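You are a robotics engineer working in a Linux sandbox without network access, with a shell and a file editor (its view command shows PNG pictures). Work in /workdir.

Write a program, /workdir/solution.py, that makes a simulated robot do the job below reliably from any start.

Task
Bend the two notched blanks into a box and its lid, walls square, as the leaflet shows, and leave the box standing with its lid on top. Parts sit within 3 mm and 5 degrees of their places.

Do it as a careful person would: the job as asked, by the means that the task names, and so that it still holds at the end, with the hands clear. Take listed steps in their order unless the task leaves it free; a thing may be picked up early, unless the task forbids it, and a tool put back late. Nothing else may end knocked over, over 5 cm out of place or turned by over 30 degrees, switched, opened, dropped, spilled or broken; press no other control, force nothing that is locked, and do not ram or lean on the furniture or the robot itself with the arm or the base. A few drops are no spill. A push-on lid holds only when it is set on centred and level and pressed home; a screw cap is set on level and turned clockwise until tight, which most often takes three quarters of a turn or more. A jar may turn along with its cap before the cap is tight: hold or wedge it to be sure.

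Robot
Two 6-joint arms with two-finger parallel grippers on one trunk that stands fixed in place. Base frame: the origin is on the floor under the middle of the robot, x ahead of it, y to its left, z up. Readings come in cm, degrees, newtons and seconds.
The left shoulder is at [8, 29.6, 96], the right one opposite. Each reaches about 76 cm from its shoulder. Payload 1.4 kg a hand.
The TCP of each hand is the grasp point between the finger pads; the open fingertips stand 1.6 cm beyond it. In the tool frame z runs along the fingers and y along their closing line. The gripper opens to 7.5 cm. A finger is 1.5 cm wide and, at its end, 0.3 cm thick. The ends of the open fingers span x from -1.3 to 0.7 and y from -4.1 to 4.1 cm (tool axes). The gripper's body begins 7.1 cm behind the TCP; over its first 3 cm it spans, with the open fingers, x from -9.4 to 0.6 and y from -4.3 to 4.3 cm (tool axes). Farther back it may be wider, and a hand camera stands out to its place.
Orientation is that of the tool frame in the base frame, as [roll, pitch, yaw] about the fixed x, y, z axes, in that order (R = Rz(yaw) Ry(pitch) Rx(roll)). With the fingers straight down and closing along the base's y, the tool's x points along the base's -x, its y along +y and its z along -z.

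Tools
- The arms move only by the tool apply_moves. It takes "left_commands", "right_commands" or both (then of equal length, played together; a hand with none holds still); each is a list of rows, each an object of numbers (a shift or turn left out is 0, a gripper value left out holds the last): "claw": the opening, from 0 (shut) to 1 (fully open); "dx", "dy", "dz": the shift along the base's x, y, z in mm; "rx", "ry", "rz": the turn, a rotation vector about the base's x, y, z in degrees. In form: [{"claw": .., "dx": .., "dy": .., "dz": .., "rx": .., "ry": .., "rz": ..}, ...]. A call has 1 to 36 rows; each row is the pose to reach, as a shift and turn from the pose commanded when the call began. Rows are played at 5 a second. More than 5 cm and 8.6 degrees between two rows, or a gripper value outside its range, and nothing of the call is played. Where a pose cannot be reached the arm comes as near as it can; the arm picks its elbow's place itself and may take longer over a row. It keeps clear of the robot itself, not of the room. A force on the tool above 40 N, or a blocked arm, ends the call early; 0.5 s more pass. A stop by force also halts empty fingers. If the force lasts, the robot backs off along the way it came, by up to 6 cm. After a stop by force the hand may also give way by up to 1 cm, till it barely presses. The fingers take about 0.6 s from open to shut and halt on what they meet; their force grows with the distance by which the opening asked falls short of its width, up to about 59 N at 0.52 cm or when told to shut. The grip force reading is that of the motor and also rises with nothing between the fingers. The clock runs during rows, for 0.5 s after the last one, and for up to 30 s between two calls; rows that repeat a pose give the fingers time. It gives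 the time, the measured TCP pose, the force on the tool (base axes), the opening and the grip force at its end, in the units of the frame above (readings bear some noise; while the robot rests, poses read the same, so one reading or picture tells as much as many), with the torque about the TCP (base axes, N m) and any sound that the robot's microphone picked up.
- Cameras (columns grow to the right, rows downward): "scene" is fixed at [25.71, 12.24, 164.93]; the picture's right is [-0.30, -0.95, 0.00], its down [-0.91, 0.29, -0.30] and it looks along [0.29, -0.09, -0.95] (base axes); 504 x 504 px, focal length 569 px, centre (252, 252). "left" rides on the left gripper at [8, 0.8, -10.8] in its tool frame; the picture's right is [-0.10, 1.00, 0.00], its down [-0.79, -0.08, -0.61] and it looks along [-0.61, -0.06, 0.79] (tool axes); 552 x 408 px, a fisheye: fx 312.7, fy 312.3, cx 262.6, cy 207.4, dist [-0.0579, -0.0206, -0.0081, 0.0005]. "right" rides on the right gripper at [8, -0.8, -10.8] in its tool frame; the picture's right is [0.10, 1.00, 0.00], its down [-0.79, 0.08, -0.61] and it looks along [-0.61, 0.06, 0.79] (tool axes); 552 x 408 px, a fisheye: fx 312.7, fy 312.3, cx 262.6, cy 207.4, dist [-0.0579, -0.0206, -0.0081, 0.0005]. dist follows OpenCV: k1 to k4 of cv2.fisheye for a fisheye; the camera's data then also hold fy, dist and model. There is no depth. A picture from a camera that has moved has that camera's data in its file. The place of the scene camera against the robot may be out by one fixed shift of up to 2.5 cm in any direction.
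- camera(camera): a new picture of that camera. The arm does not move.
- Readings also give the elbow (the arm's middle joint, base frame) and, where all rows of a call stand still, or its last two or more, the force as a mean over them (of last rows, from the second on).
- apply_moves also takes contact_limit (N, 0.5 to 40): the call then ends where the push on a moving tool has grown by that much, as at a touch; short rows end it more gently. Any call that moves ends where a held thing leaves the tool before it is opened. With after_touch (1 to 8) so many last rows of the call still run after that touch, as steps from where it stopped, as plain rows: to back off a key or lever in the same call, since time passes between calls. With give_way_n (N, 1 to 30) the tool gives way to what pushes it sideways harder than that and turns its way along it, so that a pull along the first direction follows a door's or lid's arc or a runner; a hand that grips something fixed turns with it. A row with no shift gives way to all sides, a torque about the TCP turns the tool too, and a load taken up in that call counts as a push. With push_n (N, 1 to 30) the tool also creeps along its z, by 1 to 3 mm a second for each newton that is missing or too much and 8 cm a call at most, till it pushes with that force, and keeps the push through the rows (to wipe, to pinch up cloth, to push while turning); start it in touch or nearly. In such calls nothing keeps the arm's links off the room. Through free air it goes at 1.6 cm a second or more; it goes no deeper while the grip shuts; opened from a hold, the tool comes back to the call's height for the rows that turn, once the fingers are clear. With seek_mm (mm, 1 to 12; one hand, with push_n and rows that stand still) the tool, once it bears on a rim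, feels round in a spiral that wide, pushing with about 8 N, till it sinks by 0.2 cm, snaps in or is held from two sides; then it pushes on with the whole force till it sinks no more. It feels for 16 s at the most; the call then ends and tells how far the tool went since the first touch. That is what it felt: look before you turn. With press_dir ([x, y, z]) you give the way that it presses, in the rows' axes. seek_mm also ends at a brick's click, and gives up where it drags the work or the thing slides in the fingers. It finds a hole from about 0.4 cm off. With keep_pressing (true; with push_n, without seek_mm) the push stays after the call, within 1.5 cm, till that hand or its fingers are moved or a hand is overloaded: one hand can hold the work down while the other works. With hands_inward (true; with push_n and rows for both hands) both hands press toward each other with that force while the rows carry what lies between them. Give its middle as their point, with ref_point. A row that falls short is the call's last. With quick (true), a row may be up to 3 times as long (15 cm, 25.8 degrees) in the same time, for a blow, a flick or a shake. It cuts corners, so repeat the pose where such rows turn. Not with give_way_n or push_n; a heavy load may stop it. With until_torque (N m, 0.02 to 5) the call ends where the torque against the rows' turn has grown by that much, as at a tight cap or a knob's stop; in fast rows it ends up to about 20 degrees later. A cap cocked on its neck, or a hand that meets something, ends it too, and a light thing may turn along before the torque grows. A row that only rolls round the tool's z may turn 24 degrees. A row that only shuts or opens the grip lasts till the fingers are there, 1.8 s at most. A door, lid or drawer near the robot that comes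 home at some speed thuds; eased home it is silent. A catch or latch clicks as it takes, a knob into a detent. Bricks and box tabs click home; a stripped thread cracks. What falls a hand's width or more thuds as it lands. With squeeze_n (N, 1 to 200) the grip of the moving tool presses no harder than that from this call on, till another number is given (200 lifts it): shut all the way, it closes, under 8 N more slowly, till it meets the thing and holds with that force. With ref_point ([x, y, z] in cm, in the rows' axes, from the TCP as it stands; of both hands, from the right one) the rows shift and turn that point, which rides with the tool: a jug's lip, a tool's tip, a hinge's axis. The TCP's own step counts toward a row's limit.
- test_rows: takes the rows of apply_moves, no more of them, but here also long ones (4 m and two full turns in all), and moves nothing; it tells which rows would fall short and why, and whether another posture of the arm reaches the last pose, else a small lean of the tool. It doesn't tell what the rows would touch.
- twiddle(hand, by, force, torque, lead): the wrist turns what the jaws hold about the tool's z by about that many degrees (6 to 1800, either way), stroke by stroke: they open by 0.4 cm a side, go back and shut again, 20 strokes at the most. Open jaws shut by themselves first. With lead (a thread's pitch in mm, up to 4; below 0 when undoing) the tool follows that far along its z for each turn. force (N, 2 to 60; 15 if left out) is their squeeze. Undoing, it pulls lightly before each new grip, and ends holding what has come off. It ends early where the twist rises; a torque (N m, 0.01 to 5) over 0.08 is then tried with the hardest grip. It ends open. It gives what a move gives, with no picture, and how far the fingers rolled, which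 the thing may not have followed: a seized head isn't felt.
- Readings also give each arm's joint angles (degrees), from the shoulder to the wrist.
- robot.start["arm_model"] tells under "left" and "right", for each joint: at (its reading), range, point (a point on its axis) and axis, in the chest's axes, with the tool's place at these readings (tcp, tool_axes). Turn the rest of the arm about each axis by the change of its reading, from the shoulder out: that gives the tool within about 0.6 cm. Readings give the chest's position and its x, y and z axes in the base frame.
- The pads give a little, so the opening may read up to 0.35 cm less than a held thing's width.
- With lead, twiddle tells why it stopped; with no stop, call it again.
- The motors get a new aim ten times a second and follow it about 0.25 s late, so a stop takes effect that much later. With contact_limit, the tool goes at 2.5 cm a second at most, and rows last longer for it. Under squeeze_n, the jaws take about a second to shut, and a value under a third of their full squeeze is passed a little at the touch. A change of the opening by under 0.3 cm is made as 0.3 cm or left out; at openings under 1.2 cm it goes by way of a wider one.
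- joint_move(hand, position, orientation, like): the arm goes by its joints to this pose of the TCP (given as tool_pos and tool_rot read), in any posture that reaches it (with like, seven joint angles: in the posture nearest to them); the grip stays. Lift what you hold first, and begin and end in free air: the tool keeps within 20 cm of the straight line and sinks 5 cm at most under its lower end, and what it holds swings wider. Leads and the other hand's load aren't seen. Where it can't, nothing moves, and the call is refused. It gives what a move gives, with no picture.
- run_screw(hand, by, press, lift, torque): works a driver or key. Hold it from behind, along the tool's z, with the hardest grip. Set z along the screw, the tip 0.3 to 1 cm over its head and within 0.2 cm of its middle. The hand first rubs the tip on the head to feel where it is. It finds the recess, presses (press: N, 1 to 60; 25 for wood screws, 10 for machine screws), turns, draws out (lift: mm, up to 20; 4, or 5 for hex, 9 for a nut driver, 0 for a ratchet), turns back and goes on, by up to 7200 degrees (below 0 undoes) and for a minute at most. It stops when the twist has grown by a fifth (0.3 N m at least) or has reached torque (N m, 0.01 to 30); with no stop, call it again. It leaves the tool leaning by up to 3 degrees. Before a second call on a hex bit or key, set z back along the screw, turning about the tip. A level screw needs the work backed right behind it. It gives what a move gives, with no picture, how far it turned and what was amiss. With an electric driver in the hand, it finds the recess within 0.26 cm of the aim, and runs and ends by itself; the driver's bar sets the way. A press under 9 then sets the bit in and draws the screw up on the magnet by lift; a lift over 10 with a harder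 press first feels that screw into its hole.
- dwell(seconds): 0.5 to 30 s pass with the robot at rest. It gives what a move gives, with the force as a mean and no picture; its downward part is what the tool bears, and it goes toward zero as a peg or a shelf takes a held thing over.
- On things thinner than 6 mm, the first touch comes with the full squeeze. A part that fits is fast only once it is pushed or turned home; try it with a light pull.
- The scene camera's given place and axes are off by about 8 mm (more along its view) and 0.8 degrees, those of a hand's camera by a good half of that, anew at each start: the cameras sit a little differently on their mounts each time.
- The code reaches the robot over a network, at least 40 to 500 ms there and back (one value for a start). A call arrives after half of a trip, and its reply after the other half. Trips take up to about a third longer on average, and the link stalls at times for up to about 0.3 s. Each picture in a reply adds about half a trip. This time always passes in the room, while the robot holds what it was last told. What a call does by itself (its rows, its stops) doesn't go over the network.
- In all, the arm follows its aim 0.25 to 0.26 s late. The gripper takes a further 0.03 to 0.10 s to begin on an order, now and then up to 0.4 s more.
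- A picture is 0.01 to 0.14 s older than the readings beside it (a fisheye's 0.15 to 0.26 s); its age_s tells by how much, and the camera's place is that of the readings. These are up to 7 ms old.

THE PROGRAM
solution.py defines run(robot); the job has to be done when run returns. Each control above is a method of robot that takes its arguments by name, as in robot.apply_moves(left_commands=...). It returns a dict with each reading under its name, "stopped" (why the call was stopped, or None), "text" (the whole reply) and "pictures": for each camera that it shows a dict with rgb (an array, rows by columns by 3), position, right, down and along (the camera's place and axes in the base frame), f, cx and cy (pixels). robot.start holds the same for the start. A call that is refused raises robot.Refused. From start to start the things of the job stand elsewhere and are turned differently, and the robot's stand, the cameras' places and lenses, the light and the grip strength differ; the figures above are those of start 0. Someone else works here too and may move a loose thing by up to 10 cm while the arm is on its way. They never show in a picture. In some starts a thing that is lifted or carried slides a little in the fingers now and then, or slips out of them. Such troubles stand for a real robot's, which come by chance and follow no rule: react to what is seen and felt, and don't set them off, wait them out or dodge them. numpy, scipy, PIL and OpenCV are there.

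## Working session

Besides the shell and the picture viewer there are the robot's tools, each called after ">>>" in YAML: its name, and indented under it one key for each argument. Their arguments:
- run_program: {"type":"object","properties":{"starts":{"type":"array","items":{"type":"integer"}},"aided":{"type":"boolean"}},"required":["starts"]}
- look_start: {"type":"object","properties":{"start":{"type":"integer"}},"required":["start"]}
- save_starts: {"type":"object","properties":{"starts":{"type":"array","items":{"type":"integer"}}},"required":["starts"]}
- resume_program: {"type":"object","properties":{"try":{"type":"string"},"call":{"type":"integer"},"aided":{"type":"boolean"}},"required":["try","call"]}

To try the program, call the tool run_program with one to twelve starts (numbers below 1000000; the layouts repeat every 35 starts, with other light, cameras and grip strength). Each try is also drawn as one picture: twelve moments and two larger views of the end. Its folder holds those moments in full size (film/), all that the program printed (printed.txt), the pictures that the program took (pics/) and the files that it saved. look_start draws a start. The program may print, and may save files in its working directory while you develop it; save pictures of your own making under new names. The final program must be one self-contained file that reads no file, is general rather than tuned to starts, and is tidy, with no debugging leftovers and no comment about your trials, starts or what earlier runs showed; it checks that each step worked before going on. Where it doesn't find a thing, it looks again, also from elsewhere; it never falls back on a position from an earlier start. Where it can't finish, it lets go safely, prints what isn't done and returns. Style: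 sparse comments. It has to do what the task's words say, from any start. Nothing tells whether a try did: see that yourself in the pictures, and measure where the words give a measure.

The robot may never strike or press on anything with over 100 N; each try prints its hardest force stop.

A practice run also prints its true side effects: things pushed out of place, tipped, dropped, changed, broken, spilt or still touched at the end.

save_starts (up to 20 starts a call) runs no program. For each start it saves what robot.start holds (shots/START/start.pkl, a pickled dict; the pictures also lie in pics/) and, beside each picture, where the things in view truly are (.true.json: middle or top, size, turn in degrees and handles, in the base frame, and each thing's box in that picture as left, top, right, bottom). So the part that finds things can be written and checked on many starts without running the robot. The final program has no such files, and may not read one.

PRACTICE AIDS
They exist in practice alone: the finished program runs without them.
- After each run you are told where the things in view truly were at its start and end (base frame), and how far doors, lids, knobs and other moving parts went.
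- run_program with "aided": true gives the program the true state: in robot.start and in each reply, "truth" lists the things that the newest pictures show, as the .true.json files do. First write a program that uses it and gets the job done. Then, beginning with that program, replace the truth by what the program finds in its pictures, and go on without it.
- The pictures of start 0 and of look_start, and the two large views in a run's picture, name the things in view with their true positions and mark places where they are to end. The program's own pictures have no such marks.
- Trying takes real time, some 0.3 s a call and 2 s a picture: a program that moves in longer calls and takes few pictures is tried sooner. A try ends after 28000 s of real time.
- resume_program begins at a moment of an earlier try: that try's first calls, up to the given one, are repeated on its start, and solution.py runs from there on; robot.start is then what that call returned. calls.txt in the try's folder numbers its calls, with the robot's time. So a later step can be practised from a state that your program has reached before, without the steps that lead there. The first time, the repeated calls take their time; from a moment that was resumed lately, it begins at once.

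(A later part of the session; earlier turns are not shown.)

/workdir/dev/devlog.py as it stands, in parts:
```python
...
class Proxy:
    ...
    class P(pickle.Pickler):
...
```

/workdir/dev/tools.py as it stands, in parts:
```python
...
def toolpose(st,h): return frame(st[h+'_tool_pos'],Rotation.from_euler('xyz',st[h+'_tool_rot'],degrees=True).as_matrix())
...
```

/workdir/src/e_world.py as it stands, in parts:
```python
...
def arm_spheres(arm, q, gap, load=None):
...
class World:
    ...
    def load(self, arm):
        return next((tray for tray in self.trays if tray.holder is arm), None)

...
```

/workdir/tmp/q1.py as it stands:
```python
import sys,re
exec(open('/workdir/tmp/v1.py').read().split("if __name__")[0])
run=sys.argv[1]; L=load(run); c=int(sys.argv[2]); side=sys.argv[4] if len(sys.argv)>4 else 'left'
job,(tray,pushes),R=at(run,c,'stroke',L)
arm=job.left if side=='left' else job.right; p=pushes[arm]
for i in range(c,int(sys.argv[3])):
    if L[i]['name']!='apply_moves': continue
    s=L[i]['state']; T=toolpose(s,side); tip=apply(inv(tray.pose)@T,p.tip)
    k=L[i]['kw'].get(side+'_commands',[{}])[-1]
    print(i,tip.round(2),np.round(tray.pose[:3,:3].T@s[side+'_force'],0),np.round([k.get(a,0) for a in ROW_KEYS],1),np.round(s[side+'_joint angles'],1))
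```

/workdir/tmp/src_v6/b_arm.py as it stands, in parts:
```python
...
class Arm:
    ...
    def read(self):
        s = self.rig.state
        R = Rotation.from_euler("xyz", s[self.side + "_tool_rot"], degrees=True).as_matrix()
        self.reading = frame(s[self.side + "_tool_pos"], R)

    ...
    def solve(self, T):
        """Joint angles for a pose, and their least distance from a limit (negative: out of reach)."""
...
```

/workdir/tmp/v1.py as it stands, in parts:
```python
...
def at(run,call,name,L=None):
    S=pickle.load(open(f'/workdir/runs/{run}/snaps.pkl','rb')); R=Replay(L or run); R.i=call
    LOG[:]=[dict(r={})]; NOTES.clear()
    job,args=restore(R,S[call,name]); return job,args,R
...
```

```bash
cd /workdir && sed -n '/^\[360\] plan/,/^\[39[2-9]\] bent/p' runs/050_start17/notes.txt | grep -v " see " | sed -E 's/ +/ /g' | cut -c1-170; python3 tmp/q1.py 050_start17 366 393 right | tail -7; sed -n '/^\[291\] plan/,/^\[350\] bent/p' runs/050_start17/notes.txt | grep -v " see " | sed -E 's/ +/ /g' | cut -c1-150
cat > tmp/q2.py <<'EOF'
import sys,re
exec(open('/workdir/tmp/v1.py').read().split("if __name__")[0])
run='050_start17'; L=load(run)
job,a,R=at(run,211,'fold',L); arm=job.right
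for i in (214,231,252,278):
    s=L[i]['state']; T=toolpose(s,'right'); q=arm.solve(T)[0]; P,r=arm_spheres(arm,q,0)
    k=np.argsort(P[:,0]-r)
    print(i,T[:3,3].round(1),q.round(0),[(int(j),P[j].round(0).tolist(),float(r[j])) for j in range(51,len(P)) if j in (50,51,52,53,54,55,56,57,58,59)], P[36:48].min(0).round(1), P[50].round(1))
print(L[0]['r']['arm_model']['right']['point'])
EOF
python3 tmp/q2.py; grep -l "robot's body" runs/*/notes.txt | tr '\n' ' '
```

```text
[360] plan lid [6.6 7.2 3.4] 1 [-16.3, -30.4, 16.8, 0.4, 1.7, -2.2] N 28/32 m 30 3 [10.7, -30.1, -26.9, 0.2, 1.8, -2.2] N 25/29 m 30
[376] l at 33.72 r 1.79 hold 0.72 [-0. -0.2] F [ 0. 0. 22.] | [-0. 33. -0. 34.]
[376] r at 31.30 r 1.58 hold 0.71 [-0.1 0.5] F [ 3. -2. 7.] | [0.0 33.5 -0.0 36.5] [31.7 -12.6 79.0] -40.0 180 [31.3 -12.3 77.5]
[379] l at 36.87 r 1.77 hold 0.74 [-0. -0.3] F [ 1. 2. 28.] | [-0. 37. -0. 37.]
[379] r at 35.87 r 1.59 hold 0.72 [-0.1 0.4] F [ 3. 3. 29.] | [0.0 35.4 -0.0 39.1] [31.7 -12.6 79.0] -40.0 180 [31.3 -12.3 77.5]
[382] l at 44.64 r 1.50 hold 0.77 [-0. -0.2] F [ 3. 1. 29.] | [-0. 45. -0. 51.]
[382] r at 48.91 r 1.55 hold 0.80 [-0.2 0.5] F [ 1. 2. 31.] | [0.0 42.8 -0.0 53.1] [31.7 -12.7 79.0] -40.0 180 [31.3 -12.3 77.5]
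[385] l at 47.17 r 1.50 hold 0.76 [-0. -0.2] F [ 5. 2. 29.] | [-0. 48. -0. 69.]
[385] r at 64.93 r 1.52 hold 1.05 [-0.2 0.6] F [-3. 4. 29.] | [0.0 45.7 -0.0 71.1] [31.8 -12.7 79.0] -39.0 180 [31.3 -12.3 77.5]
[388] l at 42.17 r 1.82 hold 0.69 [0. 0.6] F [ 8. -2. 27.] | [-0. 37. -0. 75.]
[388] r at 72.25 r 1.77 hold 0.83 [0. 0.3] F [-3. 5. 26.] | [0.0 46.2 -0.1 78.4] [31.8 -12.7 79.0] -39.0 180 [31.3 -12.3 77.5]
[391] l at 58.04 r 1.48 hold 0.83 [-0. 0.4] F [-3. 2. 33.] | [-0. 61. -0. 82.]
[391] r at 81.29 r 1.89 hold 0.96 [0.1 0.1] F [-2. 3. 22.] | [0.0 63.4 -0.1 84.7] [31.9 -12.8 79.0] -39.0 180 [31.3 -12.3 77.5]
[392] STOPPED stopped in row 8 (right hand): the force on the tool passed its limit at 49 N (the readings are from after the stop); the commanded pose is now the me
[392] bent True [0.0 63.5 -0.1 84.8] [31.9 -12.9 79.0] -39.0 180 [31.3 -12.3 77.5] [-0. 58. -0. 81.] [ 0. -0.1] [ 0.12 -1. ]
[392] cheapest reach the lid 0.04
[411] bear False 1.65 -2.14 [62.44 81.29] [0.13 0.41 0.82] [0.0 63.5 -0.1 84.8] [33.5 -11.7 79.0] -28.0 180 [32.4 -11.2 77.5]
[420] bear False 1.10 -2.08 [62.44 81.29] [-0.52 -0.28 1.21] [0.0 74.3 -0.1 86.9] [33.5 -11.7 79.0] -28.0 180 [32.4 -11.2 77.5]
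[429] bear False 0.70 -1.95 [62.44 81.29] [0.41 0.04 4.35] [0.0 74.3 -0.1 86.9] [33.4 -11.7 79.0] -29.0 180 [32.4 -11.2 77.5]
[430] bear+ [-2.21 -1.82 4.1 ] [0.0 74.3 -0.1 86.9] [33.4 -11.7 79.0] -29.0 180 [32.4 -11.2 77.5]
[431] squeezed 585 51.00 [-2.01 -1.52 4.45] [0.0 91.4 -0.1 88.4] [33.5 -11.7 79.1] -28.0 180 [32.4 -11.2 77.5]
[434] cheapest turn the block of the lid 0.65
[434] slew left lid 0.00 -61.21 0.00 0.41
[444] grasp 593 20.90 [ 0.36 -1.02 -0.05] [0.0 91.5 -0.1 88.5] [33.4 -11.7 79.1] -28.0 180 -
[448] slewed [0.16 0.16 4. 0.06 0.11 0.24] [-1.33 2.46 0.94] 5.89 [ 34.14 -11.99] [0.0 91.5 -0.1 88.9] [33.9 -11.7 79.2] -85.0 178 -
[451] slewn [ 34.18 -12.15 78.81] -84.87 [0.0 91.5 -0.1 88.9] [33.9 -11.6 79.0] -84.0 180 -
[451] plan lid [4. 3.3 4.7] 2 [16.4, 5.5, 99.0, 0.4, 1.7, -1.6] N 12/12 m 24 0 [5.8, 0.1, 87.0, 0.5, 1.7, -1.6] N 12/12 m 30
[470] l at -1.62 r 1.81 hold 0.45 [0.2 0. ] F [ 2. -1. 9.] | [-1. 90. 0. 88.]
[470] r at -2.02 r 1.72 hold 0.52 [ 0.1 -0.2] F [ 1. -1. 4.] | [0.1 91.5 0.0 88.9] [33.9 -11.6 79.0] -84.0 180 [33.8 -10.3 77.5]
[473] l at 0.15 r 1.81 hold 0.44 [0.2 0. ] F [ 2. -1. 16.] | [ 6. 90. 1. 88.]
[473] r at 3.10 r 1.73 hold 0.52 [ 0.1 -0.2] F [ 1. 0. 11.] | [6.2 91.5 0.9 88.9] [33.9 -11.7 79.0] -84.0 180 [33.8 -10.3 77.5]
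[476] l at 1.77 r 1.80 hold 0.45 [0.2 0.1] F [ 3. -1. 16.] | [28. 90. 1. 88.]
[476] r at 12.16 r 1.72 hold 0.56 [ 0.1 -0.2] F [-0. -1. 11.] | [13.8 91.5 1.0 88.9] [33.9 -11.7 79.0] -84.0 180 [33.8 -10.3 77.5]
[479] l at 0.99 r 1.81 hold 0.44 [0.2 0.1] F [ 3. -1. 15.] | [28. 90. 2. 88.]
[479] r at 15.51 r 1.71 hold 0.58 [ 0.1 -0.1] F [-1. 1. 11.] | [15.8 91.5 1.1 88.9] [33.9 -11.7 79.0] -85.0 180 [33.8 -10.3 77.5]
[482] l at 1.80 r 1.81 hold 0.45 [0.2 0.1] F [ 5. -1. 15.] | [28. 90. 2. 88.]
[482] r at 14.69 r 1.72 hold 0.56 [ 0.1 -0.2] F [ 1. 1. 10.] | [15.9 91.5 1.2 88.9] [33.9 -11.7 79.0] -85.0 180 [33.8 -10.3 77.5]
[485] l at 1.61 r 1.81 hold 0.45 [0.2 0.1] F [ 2. 1. 17.] | [28. 90. 2. 88.]
[485] r at 14.23 r 1.72 hold 0.56 [ 0.1 -0.2] F [ 2. -1. 10.] | [16.0 91.5 1.3 88.9] [33.9 -11.7 79.0] -84.0 180 [33.8 -10.3 77.5]
[488] l at 1.90 r 1.81 hold 0.45 [0.2 0.1] F [ 1. 1. 15.] | [28. 90. 2. 88.]
[488] r at 13.98 r 1.72 hold 0.56 [ 0.1 -0.2] F [ 1. -1. 8.] | [16.1 91.5 1.4 88.9] [33.9 -11.7 79.0] -84.0 180 [33.8 -10.3 77.5]
[491] l at 1.80 r 1.80 hold 0.46 [0.2 0.1] F [ 5. -1. 12.] | [29. 90. 2. 88.]
[491] r at 12.96 r 1.72 hold 0.55 [ 0.1 -0.2] F [ 2. -2. 9.] | [16.2 91.5 1.5 88.9] [33.9 -11.7 79.0] -84.0 180 [33.8 -10.3 77.5]
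[492] bent False [16.3 91.5 1.5 88.9] [33.9 -11.6 79.1] -84.0 180 [33.8 -10.3 77.5] [13. 90. 2. 88.] [-0.41 -0.01] [-0.13 0.43]
[502] plan lid [ 4.1 3.4 14.4] 2 [35.0, -15.3, 98.6, 0.2, 1.7, 0.0] N 11/12 m 26 0 [9.1, 17.9, 77.3, 0.3, 1.7, 0.0] N 11/12 m 30
[518] l at -0.60 r 1.96 hold 0.49 [0.1 0. ] F [ 1. -1. 11.] | [16. 89. 1. 88.]
[518] r at 15.27 r 1.80 hold 0.67 [-0. 0.1] F [-0. -1. 4.] | [16.3 91.5 1.6 88.9] [33.9 -11.7 79.1] -85.0 180 [33.8 -10.3 77.5]
[521] l at -0.11 r 1.96 hold 0.49 [0.1 0. ] F [ 4. -3. 18.] | [16. 89. 1. 88.]
[521] r at 15.41 r 1.80 hold 0.67 [-0. 0.1] F [-0. 0. 8.] | [16.4 91.5 1.6 88.9] [33.9 -11.7 79.0] -85.0 180 [33.8 -10.3 77.5]
[524] l at -0.31 r 1.97 hold 0.49 [0.1 0. ] F [ 4. -3. 16.] | [16. 89. 1. 88.]
[524] r at 15.69 r 1.80 hold 0.67 [0. 0.1] F [ 1. 1. 10.] | [16.8 91.5 1.7 88.9] [33.9 -11.8 79.0] -85.0 180 [33.8 -10.3 77.5]
[527] l at 0.35 r 1.96 hold 0.50 [0.1 0. ] F [ 5. -4. 19.] | [16. 89. 2. 88.]
[527] r at 15.59 r 1.80 hold 0.67 [-0. 0.1] F [ 1. 1. 11.] | [16.9 91.5 1.8 88.9] [33.9 -11.8 79.0] -85.0 180 [33.8 -10.3 77.5]
[530] l at 0.37 r 1.96 hold 0.50 [0.1 0. ] F [ 6. -3. 14.] | [16. 89. 1. 88.]
[530] r at 15.76 r 1.80 hold 0.68 [-0. 0.1] F [ 1. 1. 11.] | [17.1 91.5 1.9 88.9] [33.9 -11.8 79.0] -85.0 180 [33.8 -10.3 77.5]
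[533] l at 0.52 r 1.96 hold 0.49 [0.1 0. ] F [ 5. -2. 17.] | [16. 89. 2. 88.]
[533] r at 17.92 r 1.79 hold 0.69 [-0. 0.1] F [1. 2. 9.] | [19.0 91.5 2.0 88.9] [33.9 -11.8 79.0] -85.0 180 [33.8 -10.3 77.5]
[536] l at 0.48 r 1.96 hold 0.49 [0.1 0. ] F [ 6. -2. 16.] | [15. 89. 2. 88.]
[536] r at 18.14 r 1.80 hold 0.69 [-0. 0.1] F [ 0. -2. 10.] | [19.3 91.5 2.1 88.9] [34.0 -11.8 79.0] -85.0 180 [33.8 -10.3 77.5]
[539] l at 0.28 r 1.96 hold 0.49 [0.1 0. ] F [ 6. -2. 17.] | [16. 89. 2. 88.]
[539] r at 18.42 r 1.80 hold 0.69 [-0. 0.1] F [ 0. -2. 11.] | [19.6 91.5 2.1 88.9] [34.0 -11.9 79.0] -85.0 180 [33.8 -10.3 77.5]
[540] bent False [19.6 91.5 2.2 88.9] [33.9 -11.9 79.1] -85.0 180 [33.8 -10.3 77.5] [18. 89. 0. 88.] [-0.09 0. ] [0. 0.]
[550] plan lid [4. 3.1 3.9] 2 [19.8, -5.6, 106.6, 0.3, 1.7, 0.8] N 11/12 m 18 0 [7.7, -15.9, 91.1, 0.7, 1.8, 0.8] N 11/11 m 30
[567] l at 0.54 r 1.75 hold 0.72 [-0.1 0. ] F [-0. 1. 9.] | [23. 88. 3. 88.]
[567] r at 20.83 r 1.88 hold 0.57 [0.1 0. ] F [-0. 0. 7.] | [19.7 91.5 2.2 88.9] [33.9 -11.9 79.1] -85.0 180 [33.8 -10.3 77.5]
[570] l at 1.63 r 1.75 hold 0.72 [-0.1 0.1] F [ 2. -0. 15.] | [24. 88. 4. 88.]
[570] r at 20.82 r 1.88 hold 0.56 [0.1 0. ] F [ 1. -2. 7.] | [19.8 91.5 2.3 88.9] [34.0 -11.8 79.1] -85.0 180 [33.8 -10.3 77.5]
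[573] l at 1.80 r 1.74 hold 0.73 [-0.1 0.1] F [ 3. -1. 17.] | [23. 88. 3. 88.]
[573] r at 20.90 r 1.88 hold 0.55 [0.1 0. ] F [ 1. -2. 10.] | [19.9 91.5 2.3 88.9] [34.0 -11.8 79.1] -85.0 180 [33.8 -10.3 77.5]
[576] l at 2.52 r 1.74 hold 0.74 [-0.1 0.1] F [ 5. -1. 20.] | [23. 88. 4. 88.]
[576] r at 21.26 r 1.89 hold 0.55 [0.1 0. ] F [ 0. -2. 10.] | [20.0 91.5 2.4 88.9] [34.0 -11.9 79.1] -85.0 180 [33.8 -10.3 77.5]
[579] l at 2.47 r 1.74 hold 0.73 [-0.1 0.1] F [ 4. -1. 20.] | [24. 88. 4. 88.]
[579] r at 21.59 r 1.89 hold 0.56 [0.1 0. ] F [ 1. -2. 10.] | [20.2 91.5 2.4 88.9] [34.0 -11.9 79.1] -85.0 180 [33.8 -10.3 77.5]
[582] l at 2.56 r 1.74 hold 0.74 [-0.1 0.1] F [ 3. -1. 15.] | [24. 88. 4. 88.]
[582] r at 21.87 r 1.89 hold 0.56 [0.1 0.1] F [ 0. -1. 10.] | [20.3 91.5 2.5 88.9] [34.0 -11.9 79.1] -85.0 180 [33.8 -10.3 77.5]
[585] l at 2.28 r 1.74 hold 0.73 [-0.1 0.1] F [ 2. -1. 19.] | [23. 88. 3. 88.]
[585] r at 22.01 r 1.89 hold 0.54 [0.1 0. ] F [-0. 1. 10.] | [20.7 91.5 2.5 88.9] [34.0 -11.9 79.1] -85.0 180 [33.8 -10.3 77.5]
[588] l at 2.85 r 1.73 hold 0.74 [-0.1 0.1] F [ 4. -2. 16.] | [22. 88. 4. 88.]
[588] r at 21.90 r 1.90 hold 0.54 [0.1 0. ] F [-0. 1. 10.] | [21.3 91.5 2.6 88.9] [34.0 -11.9 79.1] -85.0 180 [33.8 -10.3 77.5]
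[589] bent False [23.7 91.5 2.6 88.9] [33.9 -11.7 79.1] -84.0 180 [33.8 -10.3 77.5] [22. 88. 3. 88.] [ 0.01 -0.01] [-0.01 0. ]
[599] plan lid [3.9 3.4 9.1] 2 [7.8, 3.1, 102.8, 0.3, 1.7, 1.6] N 12/12 m 16 0 [7.6, 10.3, 85.8, 0.5, 1.7, 1.6] N 11/12 m 30
[617] l at -1.53 r 1.65 hold 0.59 [0. 0.1] F [-0. 1. 14.] | [22. 88. 3. 88.]
[617] r at 20.76 r 1.57 hold 0.67 [0. 0.1] F [ 1. 1. 10.] | [23.8 91.5 2.7 88.9] [33.9 -11.7 79.1] -84.0 180 [33.8 -10.3 77.5]
[620] l at -0.36 r 1.65 hold 0.59 [0. 0.1] F [ 1. 2. 16.] | [21. 88. 3. 88.]
[620] r at 19.14 r 1.58 hold 0.66 [0. 0.1] F [ 1. 2. 12.] | [24.6 91.5 2.8 88.9] [33.9 -11.6 79.1] -84.0 180 [33.8 -10.3 77.5]
[623] l at -1.25 r 1.66 hold 0.58 [0. 0.1] F [ 2. 1. 18.] | [26. 88. 2. 88.]
[623] r at 24.53 r 1.59 hold 0.67 [0. 0.] F [ 0. 1. 13.] | [29.3 91.5 2.8 88.9] [33.9 -11.6 79.1] -85.0 180 [33.8 -10.3 77.5]
[626] l at -0.68 r 1.66 hold 0.58 [0. 0.1] F [ 5. -1. 18.] | [27. 88. 3. 88.]
[626] r at 24.63 r 1.61 hold 0.64 [0.1 0. ] F [-1. -0. 11.] | [29.4 91.5 2.9 88.9] [33.9 -11.6 79.1] -85.0 180 [33.8 -10.3 77.5]
[629] l at -1.19 r 1.66 hold 0.58 [0. 0.1] F [ 6. 0. 20.] | [27. 88. 2. 88.]
[629] r at 24.51 r 1.60 hold 0.66 [0.1 0. ] F [-0. -0. 10.] | [29.5 91.5 3.0 88.9] [33.9 -11.6 79.1] -85.0 180 [33.8 -10.3 77.5]
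[632] l at -1.09 r 1.65 hold 0.59 [0. 0.1] F [ 4. 0. 20.] | [27. 88. 3. 88.]
[632] r at 24.89 r 1.61 hold 0.64 [0.1 0. ] F [-1. -1. 11.] | [29.6 91.5 3.1 88.9] [33.9 -11.6 79.1] -85.0 180 [33.8 -10.3 77.5]
[635] l at -0.74 r 1.65 hold 0.59 [0. 0.1] F [ 2. 2. 20.] | [29. 88. 3. 88.]
[635] r at 26.72 r 1.60 hold 0.67 [0.1 0. ] F [ 0. 2. 12.] | [31.4 91.5 3.2 88.9] [33.9 -11.6 79.1] -85.0 180 [33.8 -10.3 77.5]
[638] l at -1.06 r 1.65 hold 0.59 [0. 0.1] F [ 4. 2. 20.] | [29. 88. 3. 88.]
[638] r at 26.74 r 1.61 hold 0.66 [0.1 0. ] F [-0. -1. 11.] | [31.8 91.4 3.3 88.9] [33.9 -11.6 79.1] -85.0 180 [33.8 -10.3 77.5]
[639] bent False [31.8 91.4 3.4 88.9] [33.9 -11.5 79.1] -84.0 180 [33.8 -10.3 77.5] [27. 88. 0. 88.] [ 0. -0.27] [0. 0.]
[649] plan lid [3.9 3.5 4.3] 2 [34.1, 14.6, 95.3, 0.6, 1.8, 0.0] N 12/11 m 22 0 [3.3, 0.9, 87.5, 0.5, 1.8, 0.0] N 11/11 m 30
[667] l at -0.28 r 1.77 hold 0.53 [ 0.1 -0.1] F [-1. 0. 10.] | [32. 88. 2. 88.]
[667] r at 30.18 r 1.85 hold 0.45 [0.1 0. ] F [ 0. -2. 6.] | [31.9 91.4 3.4 88.9] [33.9 -11.5 79.1] -84.0 180 [33.8 -10.3 77.5]
[670] l at 0.01 r 1.79 hold 0.50 [ 0.1 -0.1] F [ 0. -1. 14.] | [34. 88. 3. 88.]
[670] r at 31.97 r 1.84 hold 0.59 [0.1 0. ] F [ 1. 1. 10.] | [34.2 91.4 3.5 88.9] [33.9 -11.4 79.1] -85.0 180 [33.8 -10.3 77.5]
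[673] l at -0.30 r 1.80 hold 0.49 [ 0.1 -0.1] F [ 4. -3. 16.] | [28. 88. 2. 88.]
[673] r at 28.51 r 1.87 hold 0.51 [0.1 0. ] F [1. 1. 9.] | [34.3 91.4 3.6 88.9] [33.9 -11.4 79.1] -85.0 180 [33.8 -10.3 77.5]
[676] l at 0.02 r 1.80 hold 0.49 [ 0.1 -0.1] F [ 4. -3. 18.] | [35. 88. 4. 88.]
[676] r at 31.14 r 1.84 hold 0.60 [0.1 0. ] F [ 2. 0. 10.] | [35.7 91.4 3.7 88.9] [33.9 -11.3 79.1] -85.0 180 [33.8 -10.3 77.5]
[679] l at 0.08 r 1.80 hold 0.49 [ 0.1 -0.1] F [ 5. -3. 20.] | [35. 88. 3. 88.]
[679] r at 31.94 r 1.84 hold 0.57 [0.1 0. ] F [ 0. -2. 7.] | [35.8 91.4 3.8 88.9] [33.9 -11.3 79.1] -85.0 180 [33.8 -10.3 77.5]
[682] l at -0.50 r 1.83 hold 0.46 [ 0.1 -0.2] F [ 2. -3. 20.] | [27. 88. 4. 88.]
[682] r at 27.44 r 1.87 hold 0.49 [ 0.1 -0. ] F [2. 1. 6.] | [35.9 91.4 3.9 88.9] [33.9 -11.3 79.1] -85.0 180 [33.8 -10.3 77.5]
[685] l at 0.89 r 1.78 hold 0.51 [ 0.1 -0.1] F [ 2. -3. 19.] | [33. 88. 3. 88.]
[685] r at 29.10 r 1.85 hold 0.56 [ 0.1 -0. ] F [ 3. -0. 8.] | [36.0 91.4 4.0 88.9] [33.9 -11.3 79.1] -85.0 180 [33.8 -10.3 77.5]
[688] l at 0.87 r 1.79 hold 0.50 [ 0.1 -0.1] F [ 3. -3. 19.] | [22. 88. 4. 88.]
[688] r at 27.68 r 1.90 hold 0.51 [ 0.2 -0. ] F [ 1. 0. 10.] | [36.1 91.4 4.2 88.9] [33.9 -11.3 79.1] -85.0 180 [33.8 -10.3 77.5]
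[689] bent False [36.2 91.4 4.2 88.9] [33.9 -11.2 79.1] -85.0 180 [33.8 -10.3 77.5] [28. 88. 1. 88.] [-0.07 0.1 ] [-0.16 0. ]
[699] TROUBLE the walls of the lid did not bend [91.2 90.8 90.1 90.9] [35.4 8.1 80.5] -28.0 179 [35.4 8.1 78.2] | [36.2 91.4 4.2 88.9] [33.9 -11.2 79.1] -85.0 180 [33.8 -
[709] box [36.2 7.82 80.14] -28.90 [90. 90. 88. 90.]
[709] lid [ 34.42 -11.48 78.76] -85.56 [38. 88. 4. 88.]
[709] plan lid [3.9 3.3 8.7] 2 [17.3, 2.1, 103.2, 0.3, 1.8, -0.8] N 12/12 m 18 0 [4.9, 7.0, 87.4, 0.4, 1.7, -0.8] N 11/12 m 30
[725] l at 1.58 r 1.86 hold 0.39 [0.2 0. ] F [ 2. -1. 11.] | [31. 88. 4. 88.]
[725] r at 32.54 r 1.64 hold 0.65 [0.1 0. ] F [-0. 1. 8.] | [36.3 91.4 4.3 88.9] [33.9 -11.2 79.1] -85.0 180 [33.8 -10.3 77.5]
[728] l at 10.35 r 1.86 hold 0.42 [0.2 0.1] F [ 0. 0. 16.] | [38. 88. 11. 88.]
[728] r at 35.16 r 1.62 hold 0.70 [ 0.1 -0. ] F [ 1. 1. 12.] | [39.5 91.4 11.0 88.9] [33.9 -11.1 79.1] -85.0 179 [33.8 -10.3 77.5]
[731] l at 20.94 r 1.85 hold 0.45 [0.2 0.1] F [-0. 0. 15.] | [37. 88. 22. 88.]
[731] r at 32.54 r 1.62 hold 0.67 [ 0.1 -0.1] F [ 1. 1. 11.] | [39.6 91.4 21.8 88.9] [33.9 -11.0 79.1] -85.0 179 [33.8 -10.3 77.5]
[734] l at 27.44 r 1.87 hold 0.45 [0.2 0.1] F [ 3. -1. 14.] | [41. 88. 29. 88.]
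[734] r at 39.52 r 1.63 hold 0.71 [0.1 0. ] F [-1. 0. 11.] | [42.9 91.4 28.9 88.9] [33.9 -10.9 79.2] -85.0 179 [33.8 -10.3 77.5]
[737] l at 32.39 r 1.86 hold 0.47 [0.2 0. ] F [ 4. -1. 14.] | [43. 88. 34. 88.]
[737] r at 42.90 r 1.64 hold 0.69 [0.1 0. ] F [-1. 0. 11.] | [43.0 91.4 35.0 88.9] [33.9 -10.9 79.2] -85.0 179 [33.8 -10.3 77.5]
[740] l at 48.76 r 1.85 hold 0.52 [0.2 0. ] F [ 1. 1. 13.] | [43. 88. 50. 88.]
[740] r at 44.70 r 1.64 hold 0.69 [0.1 0.1] F [-0. -1. 7.] | [43.1 91.4 51.4 88.9] [33.8 -10.7 79.2] -85.0 178 [33.8 -10.3 77.5]
[743] l at 50.27 r 1.84 hold 0.53 [0.2 0. ] F [ 5. 1. 10.] | [51. 88. 52. 88.]
[743] r at 52.89 r 1.64 hold 0.68 [0.1 0.1] F [-1. -1. 12.] | [51.1 91.4 53.1 88.9] [33.8 -10.7 79.2] -85.0 178 [33.8 -10.3 77.5]
[746] l at 54.50 r 1.80 hold 0.58 [0.1 0. ] F [ 6. 2. 12.] | [49. 88. 56. 88.]
[746] r at 51.42 r 1.63 hold 0.68 [ 0.1 -0. ] F [ 1. 0. 12.] | [57.6 91.4 57.2 88.9] [33.8 -10.7 79.3] -85.0 178 [33.8 -10.3 77.5]
[749] l at 60.76 r 1.56 hold 1.03 [-0.1 0. ] F [ 5. -0. 15.] | [66. 88. 63. 88.]
[749] r at 65.56 r 1.64 hold 0.90 [0. 0.1] F [-1. -1. 13.] | [66.6 91.4 64.1 88.9] [33.8 -10.6 79.3] -85.0 178 [33.8 -10.3 77.5]
[752] l at 64.90 r 1.22 hold 1.36 [-0.5 -0. ] F [ 6. 1. 14.] | [72. 88. 69. 88.]
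[752] r at 72.47 r 1.65 hold 0.86 [0.1 0.1] F [ 0. -1. 11.] | [74.3 91.4 69.9 88.9] [33.8 -10.6 79.3] -85.0 178 [33.8 -10.3 77.5]
[755] l at 76.98 r 1.21 hold 1.42 [-0.5 0. ] F [-1. -1. 21.] | [81. 88. 76. 88.]
[755] r at 83.36 r 1.70 hold 0.90 [0.1 0.1] F [-2. -1. 11.] | [80.9 91.4 77.2 88.9] [33.8 -10.5 79.3] -85.0 178 [33.8 -10.3 77.5]
[756] home [16, 16] [6.9, 5.9] [82.2 91.4 77.3 88.9] [33.8 -10.3 79.1] -85.0 180 [33.8 -10.3 77.5]
< truncated lines 144-343 >
...38] l at -1.06 r 1.65 hold 0.59 [0. 0.1] F [ 4. 2. 20.] | [29. 88. 3. 88.]
[638] r at 26.74 r 1.61 hold 0.66 [0.1 0. ] F [-0. -1. 11.] | [31.8 91.4 3.3 88.9] [33.9 -11.6 79.1] -85.0 180 [33.8 -10.3 77.5]
[639] bent False [31.8 91.4 3.4 88.9] [33.9 -11.5 79.1] -84.0 180 [33.8 -10.3 77.5] [27. 88. 0. 88.] [ 0. -0.27] [0. 0.]
[649] plan lid [3.9 3.5 4.3] 2 [34.1, 14.6, 95.3, 0.6, 1.8, 0.0] N 12/11 m 22 0 [3.3, 0.9, 87.5, 0.5, 1.8, 0.0] N 11/11 m 30
[667] l at -0.28 r 1.77 hold 0.53 [ 0.1 -0.1] F [-1. 0. 10.] | [32. 88. 2. 88.]
[667] r at 30.18 r 1.85 hold 0.45 [0.1 0. ] F [ 0. -2. 6.] | [31.9 91.4 3.4 88.9] [33.9 -11.5 79.1] -84.0 180 [33.8 -10.3 77.5]
[670] l at 0.01 r 1.79 hold 0.50 [ 0.1 -0.1] F [ 0. -1. 14.] | [34. 88. 3. 88.]
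[670] r at 31.97 r 1.84 hold 0.59 [0.1 0. ] F [ 1. 1. 10.] | [34.2 91.4 3.5 88.9] [33.9 -11.4 79.1] -85.0 180 [33.8 -10.3 77.5]
[673] l at -0.30 r 1.80 hold 0.49 [ 0.1 -0.1] F [ 4. -3. 16.] | [28. 88. 2. 88.]
[673] r at 28.51 r 1.87 hold 0.51 [0.1 0. ] F [1. 1. 9.] | [34.3 91.4 3.6 88.9] [33.9 -11.4 79.1] -85.0 180 [33.8 -10.3 77.5]
[676] l at 0.02 r 1.80 hold 0.49 [ 0.1 -0.1] F [ 4. -3. 18.] | [35. 88. 4. 88.]
[676] r at 31.14 r 1.84 hold 0.60 [0.1 0. ] F [ 2. 0. 10.] | [35.7 91.4 3.7 88.9] [33.9 -11.3 79.1] -85.0 180 [33.8 -10.3 77.5]
[679] l at 0.08 r 1.80 hold 0.49 [ 0.1 -0.1] F [ 5. -3. 20.] | [35. 88. 3. 88.]
[679] r at 31.94 r 1.84 hold 0.57 [0.1 0. ] F [ 0. -2. 7.] | [35.8 91.4 3.8 88.9] [33.9 -11.3 79.1] -85.0 180 [33.8 -10.3 77.5]
[682] l at -0.50 r 1.83 hold 0.46 [ 0.1 -0.2] F [ 2. -3. 20.] | [27. 88. 4. 88.]
[682] r at 27.44 r 1.87 hold 0.49 [ 0.1 -0. ] F [2. 1. 6.] | [35.9 91.4 3.9 88.9] [33.9 -11.3 79.1] -85.0 180 [33.8 -10.3 77.5]
[685] l at 0.89 r 1.78 hold 0.51 [ 0.1 -0.1] F [ 2. -3. 19.] | [33. 88. 3. 88.]
[685] r at 29.10 r 1.85 hold 0.56 [ 0.1 -0. ] F [ 3. -0. 8.] | [36.0 91.4 4.0 88.9] [33.9 -11.3 79.1] -85.0 180 [33.8 -10.3 77.5]
[688] l at 0.87 r 1.79 hold 0.50 [ 0.1 -0.1] F [ 3. -3. 19.] | [22. 88. 4. 88.]
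[688] r at 27.68 r 1.90 hold 0.51 [ 0.2 -0. ] F [ 1. 0. 10.] | [36.1 91.4 4.2 88.9] [33.9 -11.3 79.1] -85.0 180 [33.8 -10.3 77.5]
[689] bent False [36.2 91.4 4.2 88.9] [33.9 -11.2 79.1] -85.0 180 [33.8 -10.3 77.5] [28. 88. 1. 88.] [-0.07 0.1 ] [-0.16 0. ]
[699] TROUBLE the walls of the lid did not bend [91.2 90.8 90.1 90.9] [35.4 8.1 80.5] -28.0 179 [35.4 8.1 78.2] | [36.2 91.4 4.2 88.9] [33.9 -11.2 79.
[709] box [36.2 7.82 80.14] -28.90 [90. 90. 88. 90.]
[709] lid [ 34.42 -11.48 78.76] -85.56 [38. 88. 4. 88.]
[709] plan lid [3.9 3.3 8.7] 2 [17.3, 2.1, 103.2, 0.3, 1.8, -0.8] N 12/12 m 18 0 [4.9, 7.0, 87.4, 0.4, 1.7, -0.8] N 11/12 m 30
[725] l at 1.58 r 1.86 hold 0.39 [0.2 0. ] F [ 2. -1. 11.] | [31. 88. 4. 88.]
[725] r at 32.54 r 1.64 hold 0.65 [0.1 0. ] F [-0. 1. 8.] | [36.3 91.4 4.3 88.9] [33.9 -11.2 79.1] -85.0 180 [33.8 -10.3 77.5]
[728] l at 10.35 r 1.86 hold 0.42 [0.2 0.1] F [ 0. 0. 16.] | [38. 88. 11. 88.]
[728] r at 35.16 r 1.62 hold 0.70 [ 0.1 -0. ] F [ 1. 1. 12.] | [39.5 91.4 11.0 88.9] [33.9 -11.1 79.1] -85.0 179 [33.8 -10.3 77.5]
[731] l at 20.94 r 1.85 hold 0.45 [0.2 0.1] F [-0. 0. 15.] | [37. 88. 22. 88.]
[731] r at 32.54 r 1.62 hold 0.67 [ 0.1 -0.1] F [ 1. 1. 11.] | [39.6 91.4 21.8 88.9] [33.9 -11.0 79.1] -85.0 179 [33.8 -10.3 77.5]
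[734] l at 27.44 r 1.87 hold 0.45 [0.2 0.1] F [ 3. -1. 14.] | [41. 88. 29. 88.]
[734] r at 39.52 r 1.63 hold 0.71 [0.1 0. ] F [-1. 0. 11.] | [42.9 91.4 28.9 88.9] [33.9 -10.9 79.2] -85.0 179 [33.8 -10.3 77.5]
[737] l at 32.39 r 1.86 hold 0.47 [0.2 0. ] F [ 4. -1. 14.] | [43. 88. 34. 88.]
[737] r at 42.90 r 1.64 hold 0.69 [0.1 0. ] F [-1. 0. 11.] | [43.0 91.4 35.0 88.9] [33.9 -10.9 79.2] -85.0 179 [33.8 -10.3 77.5]
[740] l at 48.76 r 1.85 hold 0.52 [0.2 0. ] F [ 1. 1. 13.] | [43. 88. 50. 88.]
[740] r at 44.70 r 1.64 hold 0.69 [0.1 0.1] F [-0. -1. 7.] | [43.1 91.4 51.4 88.9] [33.8 -10.7 79.2] -85.0 178 [33.8 -10.3 77.5]
[743] l at 50.27 r 1.84 hold 0.53 [0.2 0. ] F [ 5. 1. 10.] | [51. 88. 52. 88.]
[743] r at 52.89 r 1.64 hold 0.68 [0.1 0.1] F [-1. -1. 12.] | [51.1 91.4 53.1 88.9] [33.8 -10.7 79.2] -85.0 178 [33.8 -10.3 77.5]
[746] l at 54.50 r 1.80 hold 0.58 [0.1 0. ] F [ 6. 2. 12.] | [49. 88. 56. 88.]
[746] r at 51.42 r 1.63 hold 0.68 [ 0.1 -0. ] F [ 1. 0. 12.] | [57.6 91.4 57.2 88.9] [33.8 -10.7 79.3] -85.0 178 [33.8 -10.3 77.5]
[749] l at 60.76 r 1.56 hold 1.03 [-0.1 0. ] F [ 5. -0. 15.] | [66. 88. 63. 88.]
[749] r at 65.56 r 1.64 hold 0.90 [0. 0.1] F [-1. -1. 13.] | [66.6 91.4 64.1 88.9] [33.8 -10.6 79.3] -85.0 178 [33.8 -10.3 77.5]
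[752] l at 64.90 r 1.22 hold 1.36 [-0.5 -0. ] F [ 6. 1. 14.] | [72. 88. 69. 88.]
[752] r at 72.47 r 1.65 hold 0.86 [0.1 0.1] F [ 0. -1. 11.] | [74.3 91.4 69.9 88.9] [33.8 -10.6 79.3] -85.0 178 [33.8 -10.3 77.5]
[755] l at 76.98 r 1.21 hold 1.42 [-0.5 0. ] F [-1. -1. 21.] | [81. 88. 76. 88.]
[755] r at 83.36 r 1.70 hold 0.90 [0.1 0.1] F [-2. -1. 11.] | [80.9 91.4 77.2 88.9] [33.8 -10.5 79.3] -85.0 178 [33.8 -10.3 77.5]
[756] home [16, 16] [6.9, 5.9] [82.2 91.4 77.3 88.9] [33.8 -10.3 79.1] -85.0 180 [33.8 -10.3 77.5]
[757] home [16, 16] [-0.7, 5.4] [88.3 91.4 77.4 88.9] [33.8 -10.4 79.0] -85.0 180 [33.8 -10.3 77.5]
[758] home [16, 16] [-0.8, 5.2] [90.8 91.4 77.5 88.9] [33.8 -10.4 79.1] -85.0 180 [33.8 -10.3 77.5]
[759] home [16, 16] [-1.3, 3.3] [92.4 91.4 77.5 88.9] [33.8 -10.4 79.1] -85.0 180 [33.8 -10.3 77.5]
[760] home [16, 16] [0.1, 3.1] [92.8 91.4 77.6 88.9] [33.8 -10.4 79.1] -85.0 180 [33.8 -10.3 77.5]
[761] home [16, 16] [1.1, -0.1] [93.0 91.4 79.4 88.9] [33.8 -10.4 79.1] -85.0 180 [33.8 -10.3 77.5]
[762] home [16, 16] [-0.6, -0.4] [93.1 91.4 79.5 88.9] [33.8 -10.4 79.1] -85.0 180 [33.8 -10.3 77.5]
[764] l at 84.91 r 1.34 hold 1.55 [-0.4 0.2] F [-1. -2. 17.] | [90. 88. 79. 88.]
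[764] r at 87.58 r 1.66 hold 0.88 [ 0.1 -0.1] F [ 1. -1. 17.] | [93.1 91.4 79.5 88.9] [33.8 -10.4 79.1] -85.0 180 [33.8 -10.3 77.5]
[765] bent True [93.1 91.4 79.6 88.9] [33.8 -10.4 79.1] -85.0 180 [33.8 -10.3 77.5] [88. 88. 88. 88.] [0. 0.] [ 0. -0.02]
[775] plan lid [4. 3.4 3.4] 2 [10.2, -10.3, 96.6, 0.2, 1.7, 0.0] N 11/12 m 16 0 [4.7, -17.6, 87.1, 0.7, 1.7, 0.0] N 12/12 m 30
[791] l at 91.44 r 2.01 hold 2.03 [0.3 0.4] F [1. 0. 6.] | [92. 88. 82. 88.]
[791] r at 92.73 r 1.87 hold 0.74 [ 0.2 -0.1] F [-0. -1. 4.] | [93.1 91.4 79.6 88.9] [33.8 -10.3 80.4] -85.0 170 [33.8 -10.3 77.5]
[792] home [16, 16] [11.0, 7.4] [93.1 91.4 79.6 88.9] [33.8 -10.3 80.4] -85.0 169 [33.8 -10.3 77.5]
[793] home [16, 16] [6.5, 6.1] [93.1 91.4 79.6 88.9] [33.8 -10.3 80.4] -85.0 170 [33.8 -10.3 77.5]
[794] home [16, 16] [4.5, 4.1] [93.1 91.4 79.6 88.9] [33.8 -10.3 80.4] -85.0 170 [33.8 -10.3 77.5]
[795] home [16, 16] [0.9, 3.3] [93.1 91.4 79.6 88.9] [33.8 -10.3 80.4] -85.0 170 [33.8 -10.3 77.5]
[796] home [16, 16] [-1.1, 0.8] [93.1 91.4 79.6 88.9] [33.8 -10.3 80.4] -85.0 170 [33.8 -10.3 77.5]
[797] home [16, 16] [-1.4, 0.0] [93.1 91.4 79.7 88.9] [33.8 -10.3 80.4] -85.0 170 [33.8 -10.3 77.5]
[799] l at 92.49 r 1.93 hold 1.74 [0.2 0.4] F [-1. -0. 17.] | [84. 88. 82. 88.]
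[799] r at 89.11 r 2.15 hold 0.44 [ 0.4 -0.1] F [-0. 2. 16.] | [93.1 91.4 79.7 88.9] [33.8 -10.3 80.3] -85.0 171 [33.8 -10.3 77.5]
[800] bent True [93.1 91.4 79.7 88.9] [33.8 -10.4 79.1] -85.0 180 [33.8 -10.3 77.5] [88. 88. 88. 88.] [ 0. -0.16] [0. 0.02]
[810] plan lid [ 3.8 3.4 12.5] 2 [10.6, -4.5, 99.1, 0.3, 1.8, 0.0] N 10/11 m 18 0 [11.5, 22.3, 87.8, 0.3, 1.7, 0.0] N 11/12 m 26
[826] l at 76.39 r 1.74 hold 0.90 [-0. -0.] F [1. 0. 6.] | [91. 88. 79. 88.]
[826] r at 87.64 r 1.93 hold 0.60 [ 0.3 -0.1] F [-1. -1. 5.] | [93.1 91.4 79.7 88.9] [33.8 -10.4 79.2] -85.0 179 [33.8 -10.3 77.5]
[827] home [16, 16] [6.2, 6.0] [93.2 91.4 82.2 88.9] [33.8 -10.4 79.2] -85.0 179 [33.8 -10.3 77.5]
[828] home [16, 16] [3.0, 6.7] [93.3 91.4 85.8 88.9] [33.8 -10.4 79.2] -85.0 179 [33.8 -10.3 77.5]
[829] home [16, 16] [0.8, 2.8] [93.4 91.4 89.1 88.9] [33.8 -10.4 79.2] -85.0 179 [33.8 -10.3 77.5]
[830] home [16, 16] [0.5, 1.4] [93.4 91.4 89.2 88.9] [33.8 -10.4 79.2] -85.0 179 [33.8 -10.3 77.5]
[831] home [16, 16] [0.2, -1.4] [93.5 91.4 89.2 88.9] [33.8 -10.4 79.2] -85.0 179 [33.8 -10.3 77.5]
[833] l at 84.16 r 1.66 hold 1.23 [-0.1 -0.2] F [ 1. -0. 16.] | [91. 88. 88. 88.]
[833] r at 87.87 r 1.93 hold 0.64 [ 0.3 -0.1] F [ 0. 1. 18.] | [93.5 91.4 89.2 88.9] [33.8 -10.4 79.2] -85.0 179 [33.8 -10.3 77.5]
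[834] bent True [93.5 91.4 89.3 88.9] [33.8 -10.4 79.2] -85.0 179 [33.8 -10.3 77.5] [88. 88. 88. 88.] [0. 0.] [0. 0.]
[844] formed lid [88.5 88.1 88.1 88.4] [93.5 91.4 89.3 88.9] [33.8 -10.4 79.2] -85.0 179 [33.8 -10.3 77.5]
[844] cheapest turn the block of the lid 0.68
[844] slew left lid 0.00 56.73 -1.50 0.43
[854] grasp 589 22.10 [ 0.99 -1.21 1.17] [93.5 91.4 89.2 88.9] [33.8 -10.4 79.2] -85.0 179 [33.8 -10.3 77.5]
[856] slewed [ 0.74 -0.13 -3.64 -0.01 0.03 0.14] [ 1.85 -3.14 0.99] 5.89 [ 34.31 -10.76] [93.3 91.5 89.1 89.1] [33.5 -10.4 79.2] -33.0 179 [33.5 -10.4
[858] slewed [ 0.59 0.33 -0.82 -0.22 0.04 0.05] [ 0.55 -0.33 0.16] 5.89 [ 33.52 -11.99] [93.3 91.5 89.1 89.1] [32.9 -11.6 79.3] -33.0 179 [32.9 -11.5 
[861] slewn [ 33.25 -12.06 78.82] -34.04 [93.3 91.5 89.1 89.1] [32.9 -11.6 79.2] -33.0 179 [32.9 -11.5 77.5]
[861] lid on? -4.91 0.81 [93.3 91.5 89.1 89.1] [32.9 -11.6 79.2] -33.0 179 [32.9 -11.5 77.5]
[861] cheapest set the box down 0.70
[861] cheapest turn the box over 5.53
[871] grasp 542 25.10 [ 0.14 -1.04 -0.2 ] [91.2 90.8 90.1 90.9] [35.4 8.1 80.5] -28.0 179 [35.4 8.1 78.2]
[872] lift 0.30 [-0.01 0.38 -0.01 -0.04 0.05 0.08] [ 0.57 0.88 -2.76] ] [35.4 8.1 80.5] -28.0 179 [35.4 8.1 78.2]
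[873] lift 0.90 [ 0.1 0.56 -0.01 -0.03 0.04 0.19] [ 0.37 3.2 -5.85] ] [35.4 8.1 80.6] -28.0 179 [35.4 8.1 78.2]
[874] lift 1.50 [ 0.78 1.07 0.1 -0.12 0.1 0.89] [ 0.59 4.45 -10.16] ] [35.4 8.1 81.3] -28.0 179 [35.4 8.1 78.2]
[875] lift 2.10 [ 0.63 1.1 0.13 -0.11 0.12 1.58] [-0.11 2.54 -9.52] ] [35.5 8.1 82.1] -28.0 179 [35.4 8.1 78.2]
[876] lift 2.70 [ 0.34 -0.2 -0.09 -0.01 -0.01 2.67] [-0.75 1.03 -7.22] ] [35.4 8.1 83.2] -28.0 179 [35.4 8.1 78.2]
[877] lift 3.30 [ 0.19 -0.32 -0.14 -0.01 -0.06 3.13] [ 0.44 -0.18 -6.52] ] [35.4 8.1 83.6] -28.0 179 [35.4 8.1 78.2]
[878] lift 3.90 [ 0.28 -0.18 -0.14 0. -0.04 3.42] [-0.98 4.15 -6.71] ] [35.4 8.1 83.9] -28.0 180 [35.4 8.1 78.2]
[879] lift 4.50 [-1.01 -2.89 0.22 0.52 -0.19 5.28] [-0.45 0.12 -1.4 ] ] [35.9 7.9 85.8] -28.0 177 [35.4 8.1 78.2]
[880] lift 5.10 [-0.14 -0.91 -0.04 0.19 -0.08 5.17] [ 0.2 -1.91 -0.79] ] [35.5 8.1 85.7] -28.0 179 [35.4 8.1 78.2]
[881] lift 5.70 [-0.31 -0.82 0.06 0.19 -0.16 5.71] [-0.49 -0.08 -1.69] ] [35.5 8.0 86.2] -28.0 179 [35.4 8.1 78.2]
[882] picked 1.81 1.39 [-0.47 0.15 -1.69] [91.0 90.8 90.0 90.9] [35.5 8.0 86.2] -28.0 179 [35.4 8.1 78.2]
[882] cheapest set the box down 0.68
[882] cheapest turn the box over 4.70
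[882] turn right [37.6 -2.29 92.18] [40. 24. 75.75] 90.00
[894] grasp 538 12.30 [-1.17 -0.02 0.24] [91.0 91.5 90.0 91.6] [36.9 -2.4 92.3] 48.0 67 [35.4 8.1 78.2]
[908] landed [ 1.57 -0.6 9.2 ] [ 0.22 -0.02 0.03 0.01 -0.01 -0.36] [90.9 92.0 90.0 92.1] [39.2 24.2 76.0] 91.0 0 [35.4 8.1 78.2]
[911] set down [39.95 23.88 75.55] 89.51 [90.9 92.0 90.0 92.1] [39.2 24.2 76.0] 91.0 0 [35.4 8.1 78.2]
[911] cheapest carry the lid to the box 1.66
[920] grasp 589 25.20 [-0.86 1.49 1.03] [93.3 91.5 89.1 89.1] [32.9 -11.6 79.2] -33.0 179 [32.9 -11.5 77.5]
[921] lift 0.30 [ 0.12 0.17 -0.11 -0.05 -0.07 0.36] [ 2.63 -0.79 -2.59] ] [32.9 -11.6 79.5] -33.0 179 [32.9 -11.5 77.5]
[922] lift 0.90 [-0.03 -0.04 0.01 -0.01 -0.03 0.87] [ 3.15 -1.45 -2.07] ] [32.9 -11.6 80.0] -33.0 179 [32.9 -11.5 77.5]
[923] lift 1.50 [-0.2 -0.09 -0.02 0. -0.04 1.49] [ 1.34 -0.41 -2.47] ] [32.9 -11.6 80.6] -33.0 179 [32.9 -11.5 77.5]
[924] lift 2.10 [ 0.03 0.06 0.01 -0.01 -0.06 1.97] [-0.35 -0.2 -2.52] ] [32.9 -11.6 81.1] -33.0 179 [32.9 -11.5 77.5]
[925] lift 2.70 [-0.25 -0.17 -0.02 0.07 -0.23 2.71] [ 0.12 -0.03 -1.67] ] [33.0 -11.7 81.8] -33.0 179 [32.9 -11.5 77.5]
[926] lift 3.30 [-0.51 -0.32 -0.16 -0.05 -0.19 3.29] [ 2.85 -1.45 -0.91] ] [32.9 -11.7 82.4] -33.0 178 [32.9 -11.5 77.5]
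[927] lift 3.90 [-0.51 -0.33 -0.04 0.12 -0.26 3.96] [-1.13 0.56 -1.22] ] [33.0 -11.8 83.1] -33.0 178 [32.9 -11.5 77.5]
[928] picked 1.60 0.91 [-0.63 1.07 -1.23] [93.2 91.6 89.0 89.2] [33.0 -11.8 83.1] -33.0 178 [32.9 -11.5 77.5]
[928] cheapest carry the lid to the box 1.50
[931] over [True] 0.09 ] [31.5 25.3 85.8] -92 ] [39.2 24.2 76.0] 91.
[934] over [True, True] 0.08 ] [34.6 25.6 84.1] -92 ] [39.2 24.2 76.0] 91.
[937] over [True, True, False] 0.21 ] [37.6 24.6 83.5] -91 ] [39.2 24.2 76.0] 91.
[940] entry [ 0.14 0. -0.08 0.12 0. 0.04] [-1. -1. -0.] ] [37.8 24.6 82.3] -92 ] [39.2 24.2 76.0] 91.
[943] entry [ 0.26 -0.04 0.15 0.07 -0.05 0.14] [-1. 1. -0.] ] [37.9 23.6 82.4] -91 ] [39.2 23.6 76.0] 91.
[946] entry [ 0.23 -0.07 0.18 0.01 -0. 0.05] [-0. 0. -0.] ] [38.2 23.0 81.7] -90 ] [39.3 23.3 76.0] 91.
[949] entry [ 0.03 0.14 0.27 -0.05 0.04 0.07] [ 0. -0. -1.] ] [39.1 23.0 81.7] -89 ] [39.4 23.2 76.0] 91.
[950] entry [ 0.61 0.07 0.25 -0.03 -0. 0.1 ] [-2. -0. -0.] ] [40.2 22.9 81.0] -89 ] [40.0 23.1 76.0] 91.
[959] home 0.07 [93.2 91.7 89.0 89.5] [40.1 23.0 79.7] -89.0 179 [32.9 -11.5 77.5] [91.0 92.0 90.0 92.1] [40.0 23.1 76.0] 91.0 0 [35.4 8.1 78.2]
[969] lid on? -0.18 2.35 [93.2 91.7 89.0 89.5] [40.1 23.0 79.7] -89.0 180 [32.9 -11.5 77.5]
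214 [ 26.6 -15.3  82.5] [ 50.  -4. 150.  22. 126. 101.] [(51, [22.0, -12.0, 99.0], 3.6), (52, [23.0, -10.0, 99.0], 3.6), (53, [18.0, -16.0, 105.0], 4.3), (54, [20.0, -14.0, 102.0], 3.6), (55, [16.0, -18.0, 109.0], 3.8), (56, [13.0, -21.0, 112.0], 3.8), (57, [11.0, -24.0, 116.0], 3.8), (58, [9.0, -27.0, 119.0], 4.0), (59, [6.0, -30.0, 122.0], 5.0)] [ 18.7 -21.3  88.6] [16.6 -5.9 87.3]
231 [ 28.1 -16.5  82.4] [ 46.  -4. 152.  17. 128. 102.] [(51, [22.0, -13.0, 98.0], 3.6), (52, [24.0, -11.0, 99.0], 3.6), (53, [18.0, -17.0, 105.0], 4.3), (54, [20.0, -15.0, 102.0], 3.6), (55, [16.0, -19.0, 108.0], 3.8), (56, [14.0, -22.0, 112.0], 3.8), (57, [11.0, -25.0, 115.0], 3.8), (58, [9.0, -27.0, 119.0], 4.0), (59, [6.0, -30.0, 122.0], 5.0)] [ 19.3 -22.4  88.1] [18.5 -6.5 86.8]
252 [ 27.8 -16.1  82.3] [ 47.  -3. 152.  18. 127. 103.] [(51, [22.0, -12.0, 98.0], 3.6), (52, [24.0, -11.0, 99.0], 3.6), (53, [19.0, -16.0, 105.0], 4.3), (54, [20.0, -14.0, 102.0], 3.6), (55, [16.0, -19.0, 108.0], 3.8), (56, [14.0, -22.0, 112.0], 3.8), (57, [11.0, -24.0, 115.0], 3.8), (58, [9.0, -27.0, 119.0], 4.0), (59, [6.0, -30.0, 122.0], 5.0)] [ 19.2 -22.   88. ] [18.2 -6.1 86.9]
278 [ 29.6 -18.   80.3] [ 30.  -2. 156.   3. 109.  84.] [(51, [27.0, -18.0, 98.0], 3.6), (52, [28.0, -17.0, 99.0], 3.6), (53, [21.0, -22.0, 103.0], 4.3), (54, [24.0, -20.0, 100.0], 3.6), (55, [18.0, -23.0, 107.0], 3.8), (56, [15.0, -25.0, 111.0], 3.8), (57, [12.0, -26.0, 115.0], 3.8), (58, [10.0, -28.0, 119.0], 4.0), (59, [7.0, -30.0, 122.0], 5.0)] [ 23.  -25.7  86.7] [20.  -9.7 87.6]
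[[6.0, -30.0, -4.09], [7.48, -28.66, 0.0], [7.48, -28.66, 0.0], [12.15, -24.43, 25.64], [30.62, -7.7, 29.51], [33.56, -5.04, 22.11], [30.65, -7.7, 18.58]]
runs/050_start17/notes.txt 
```

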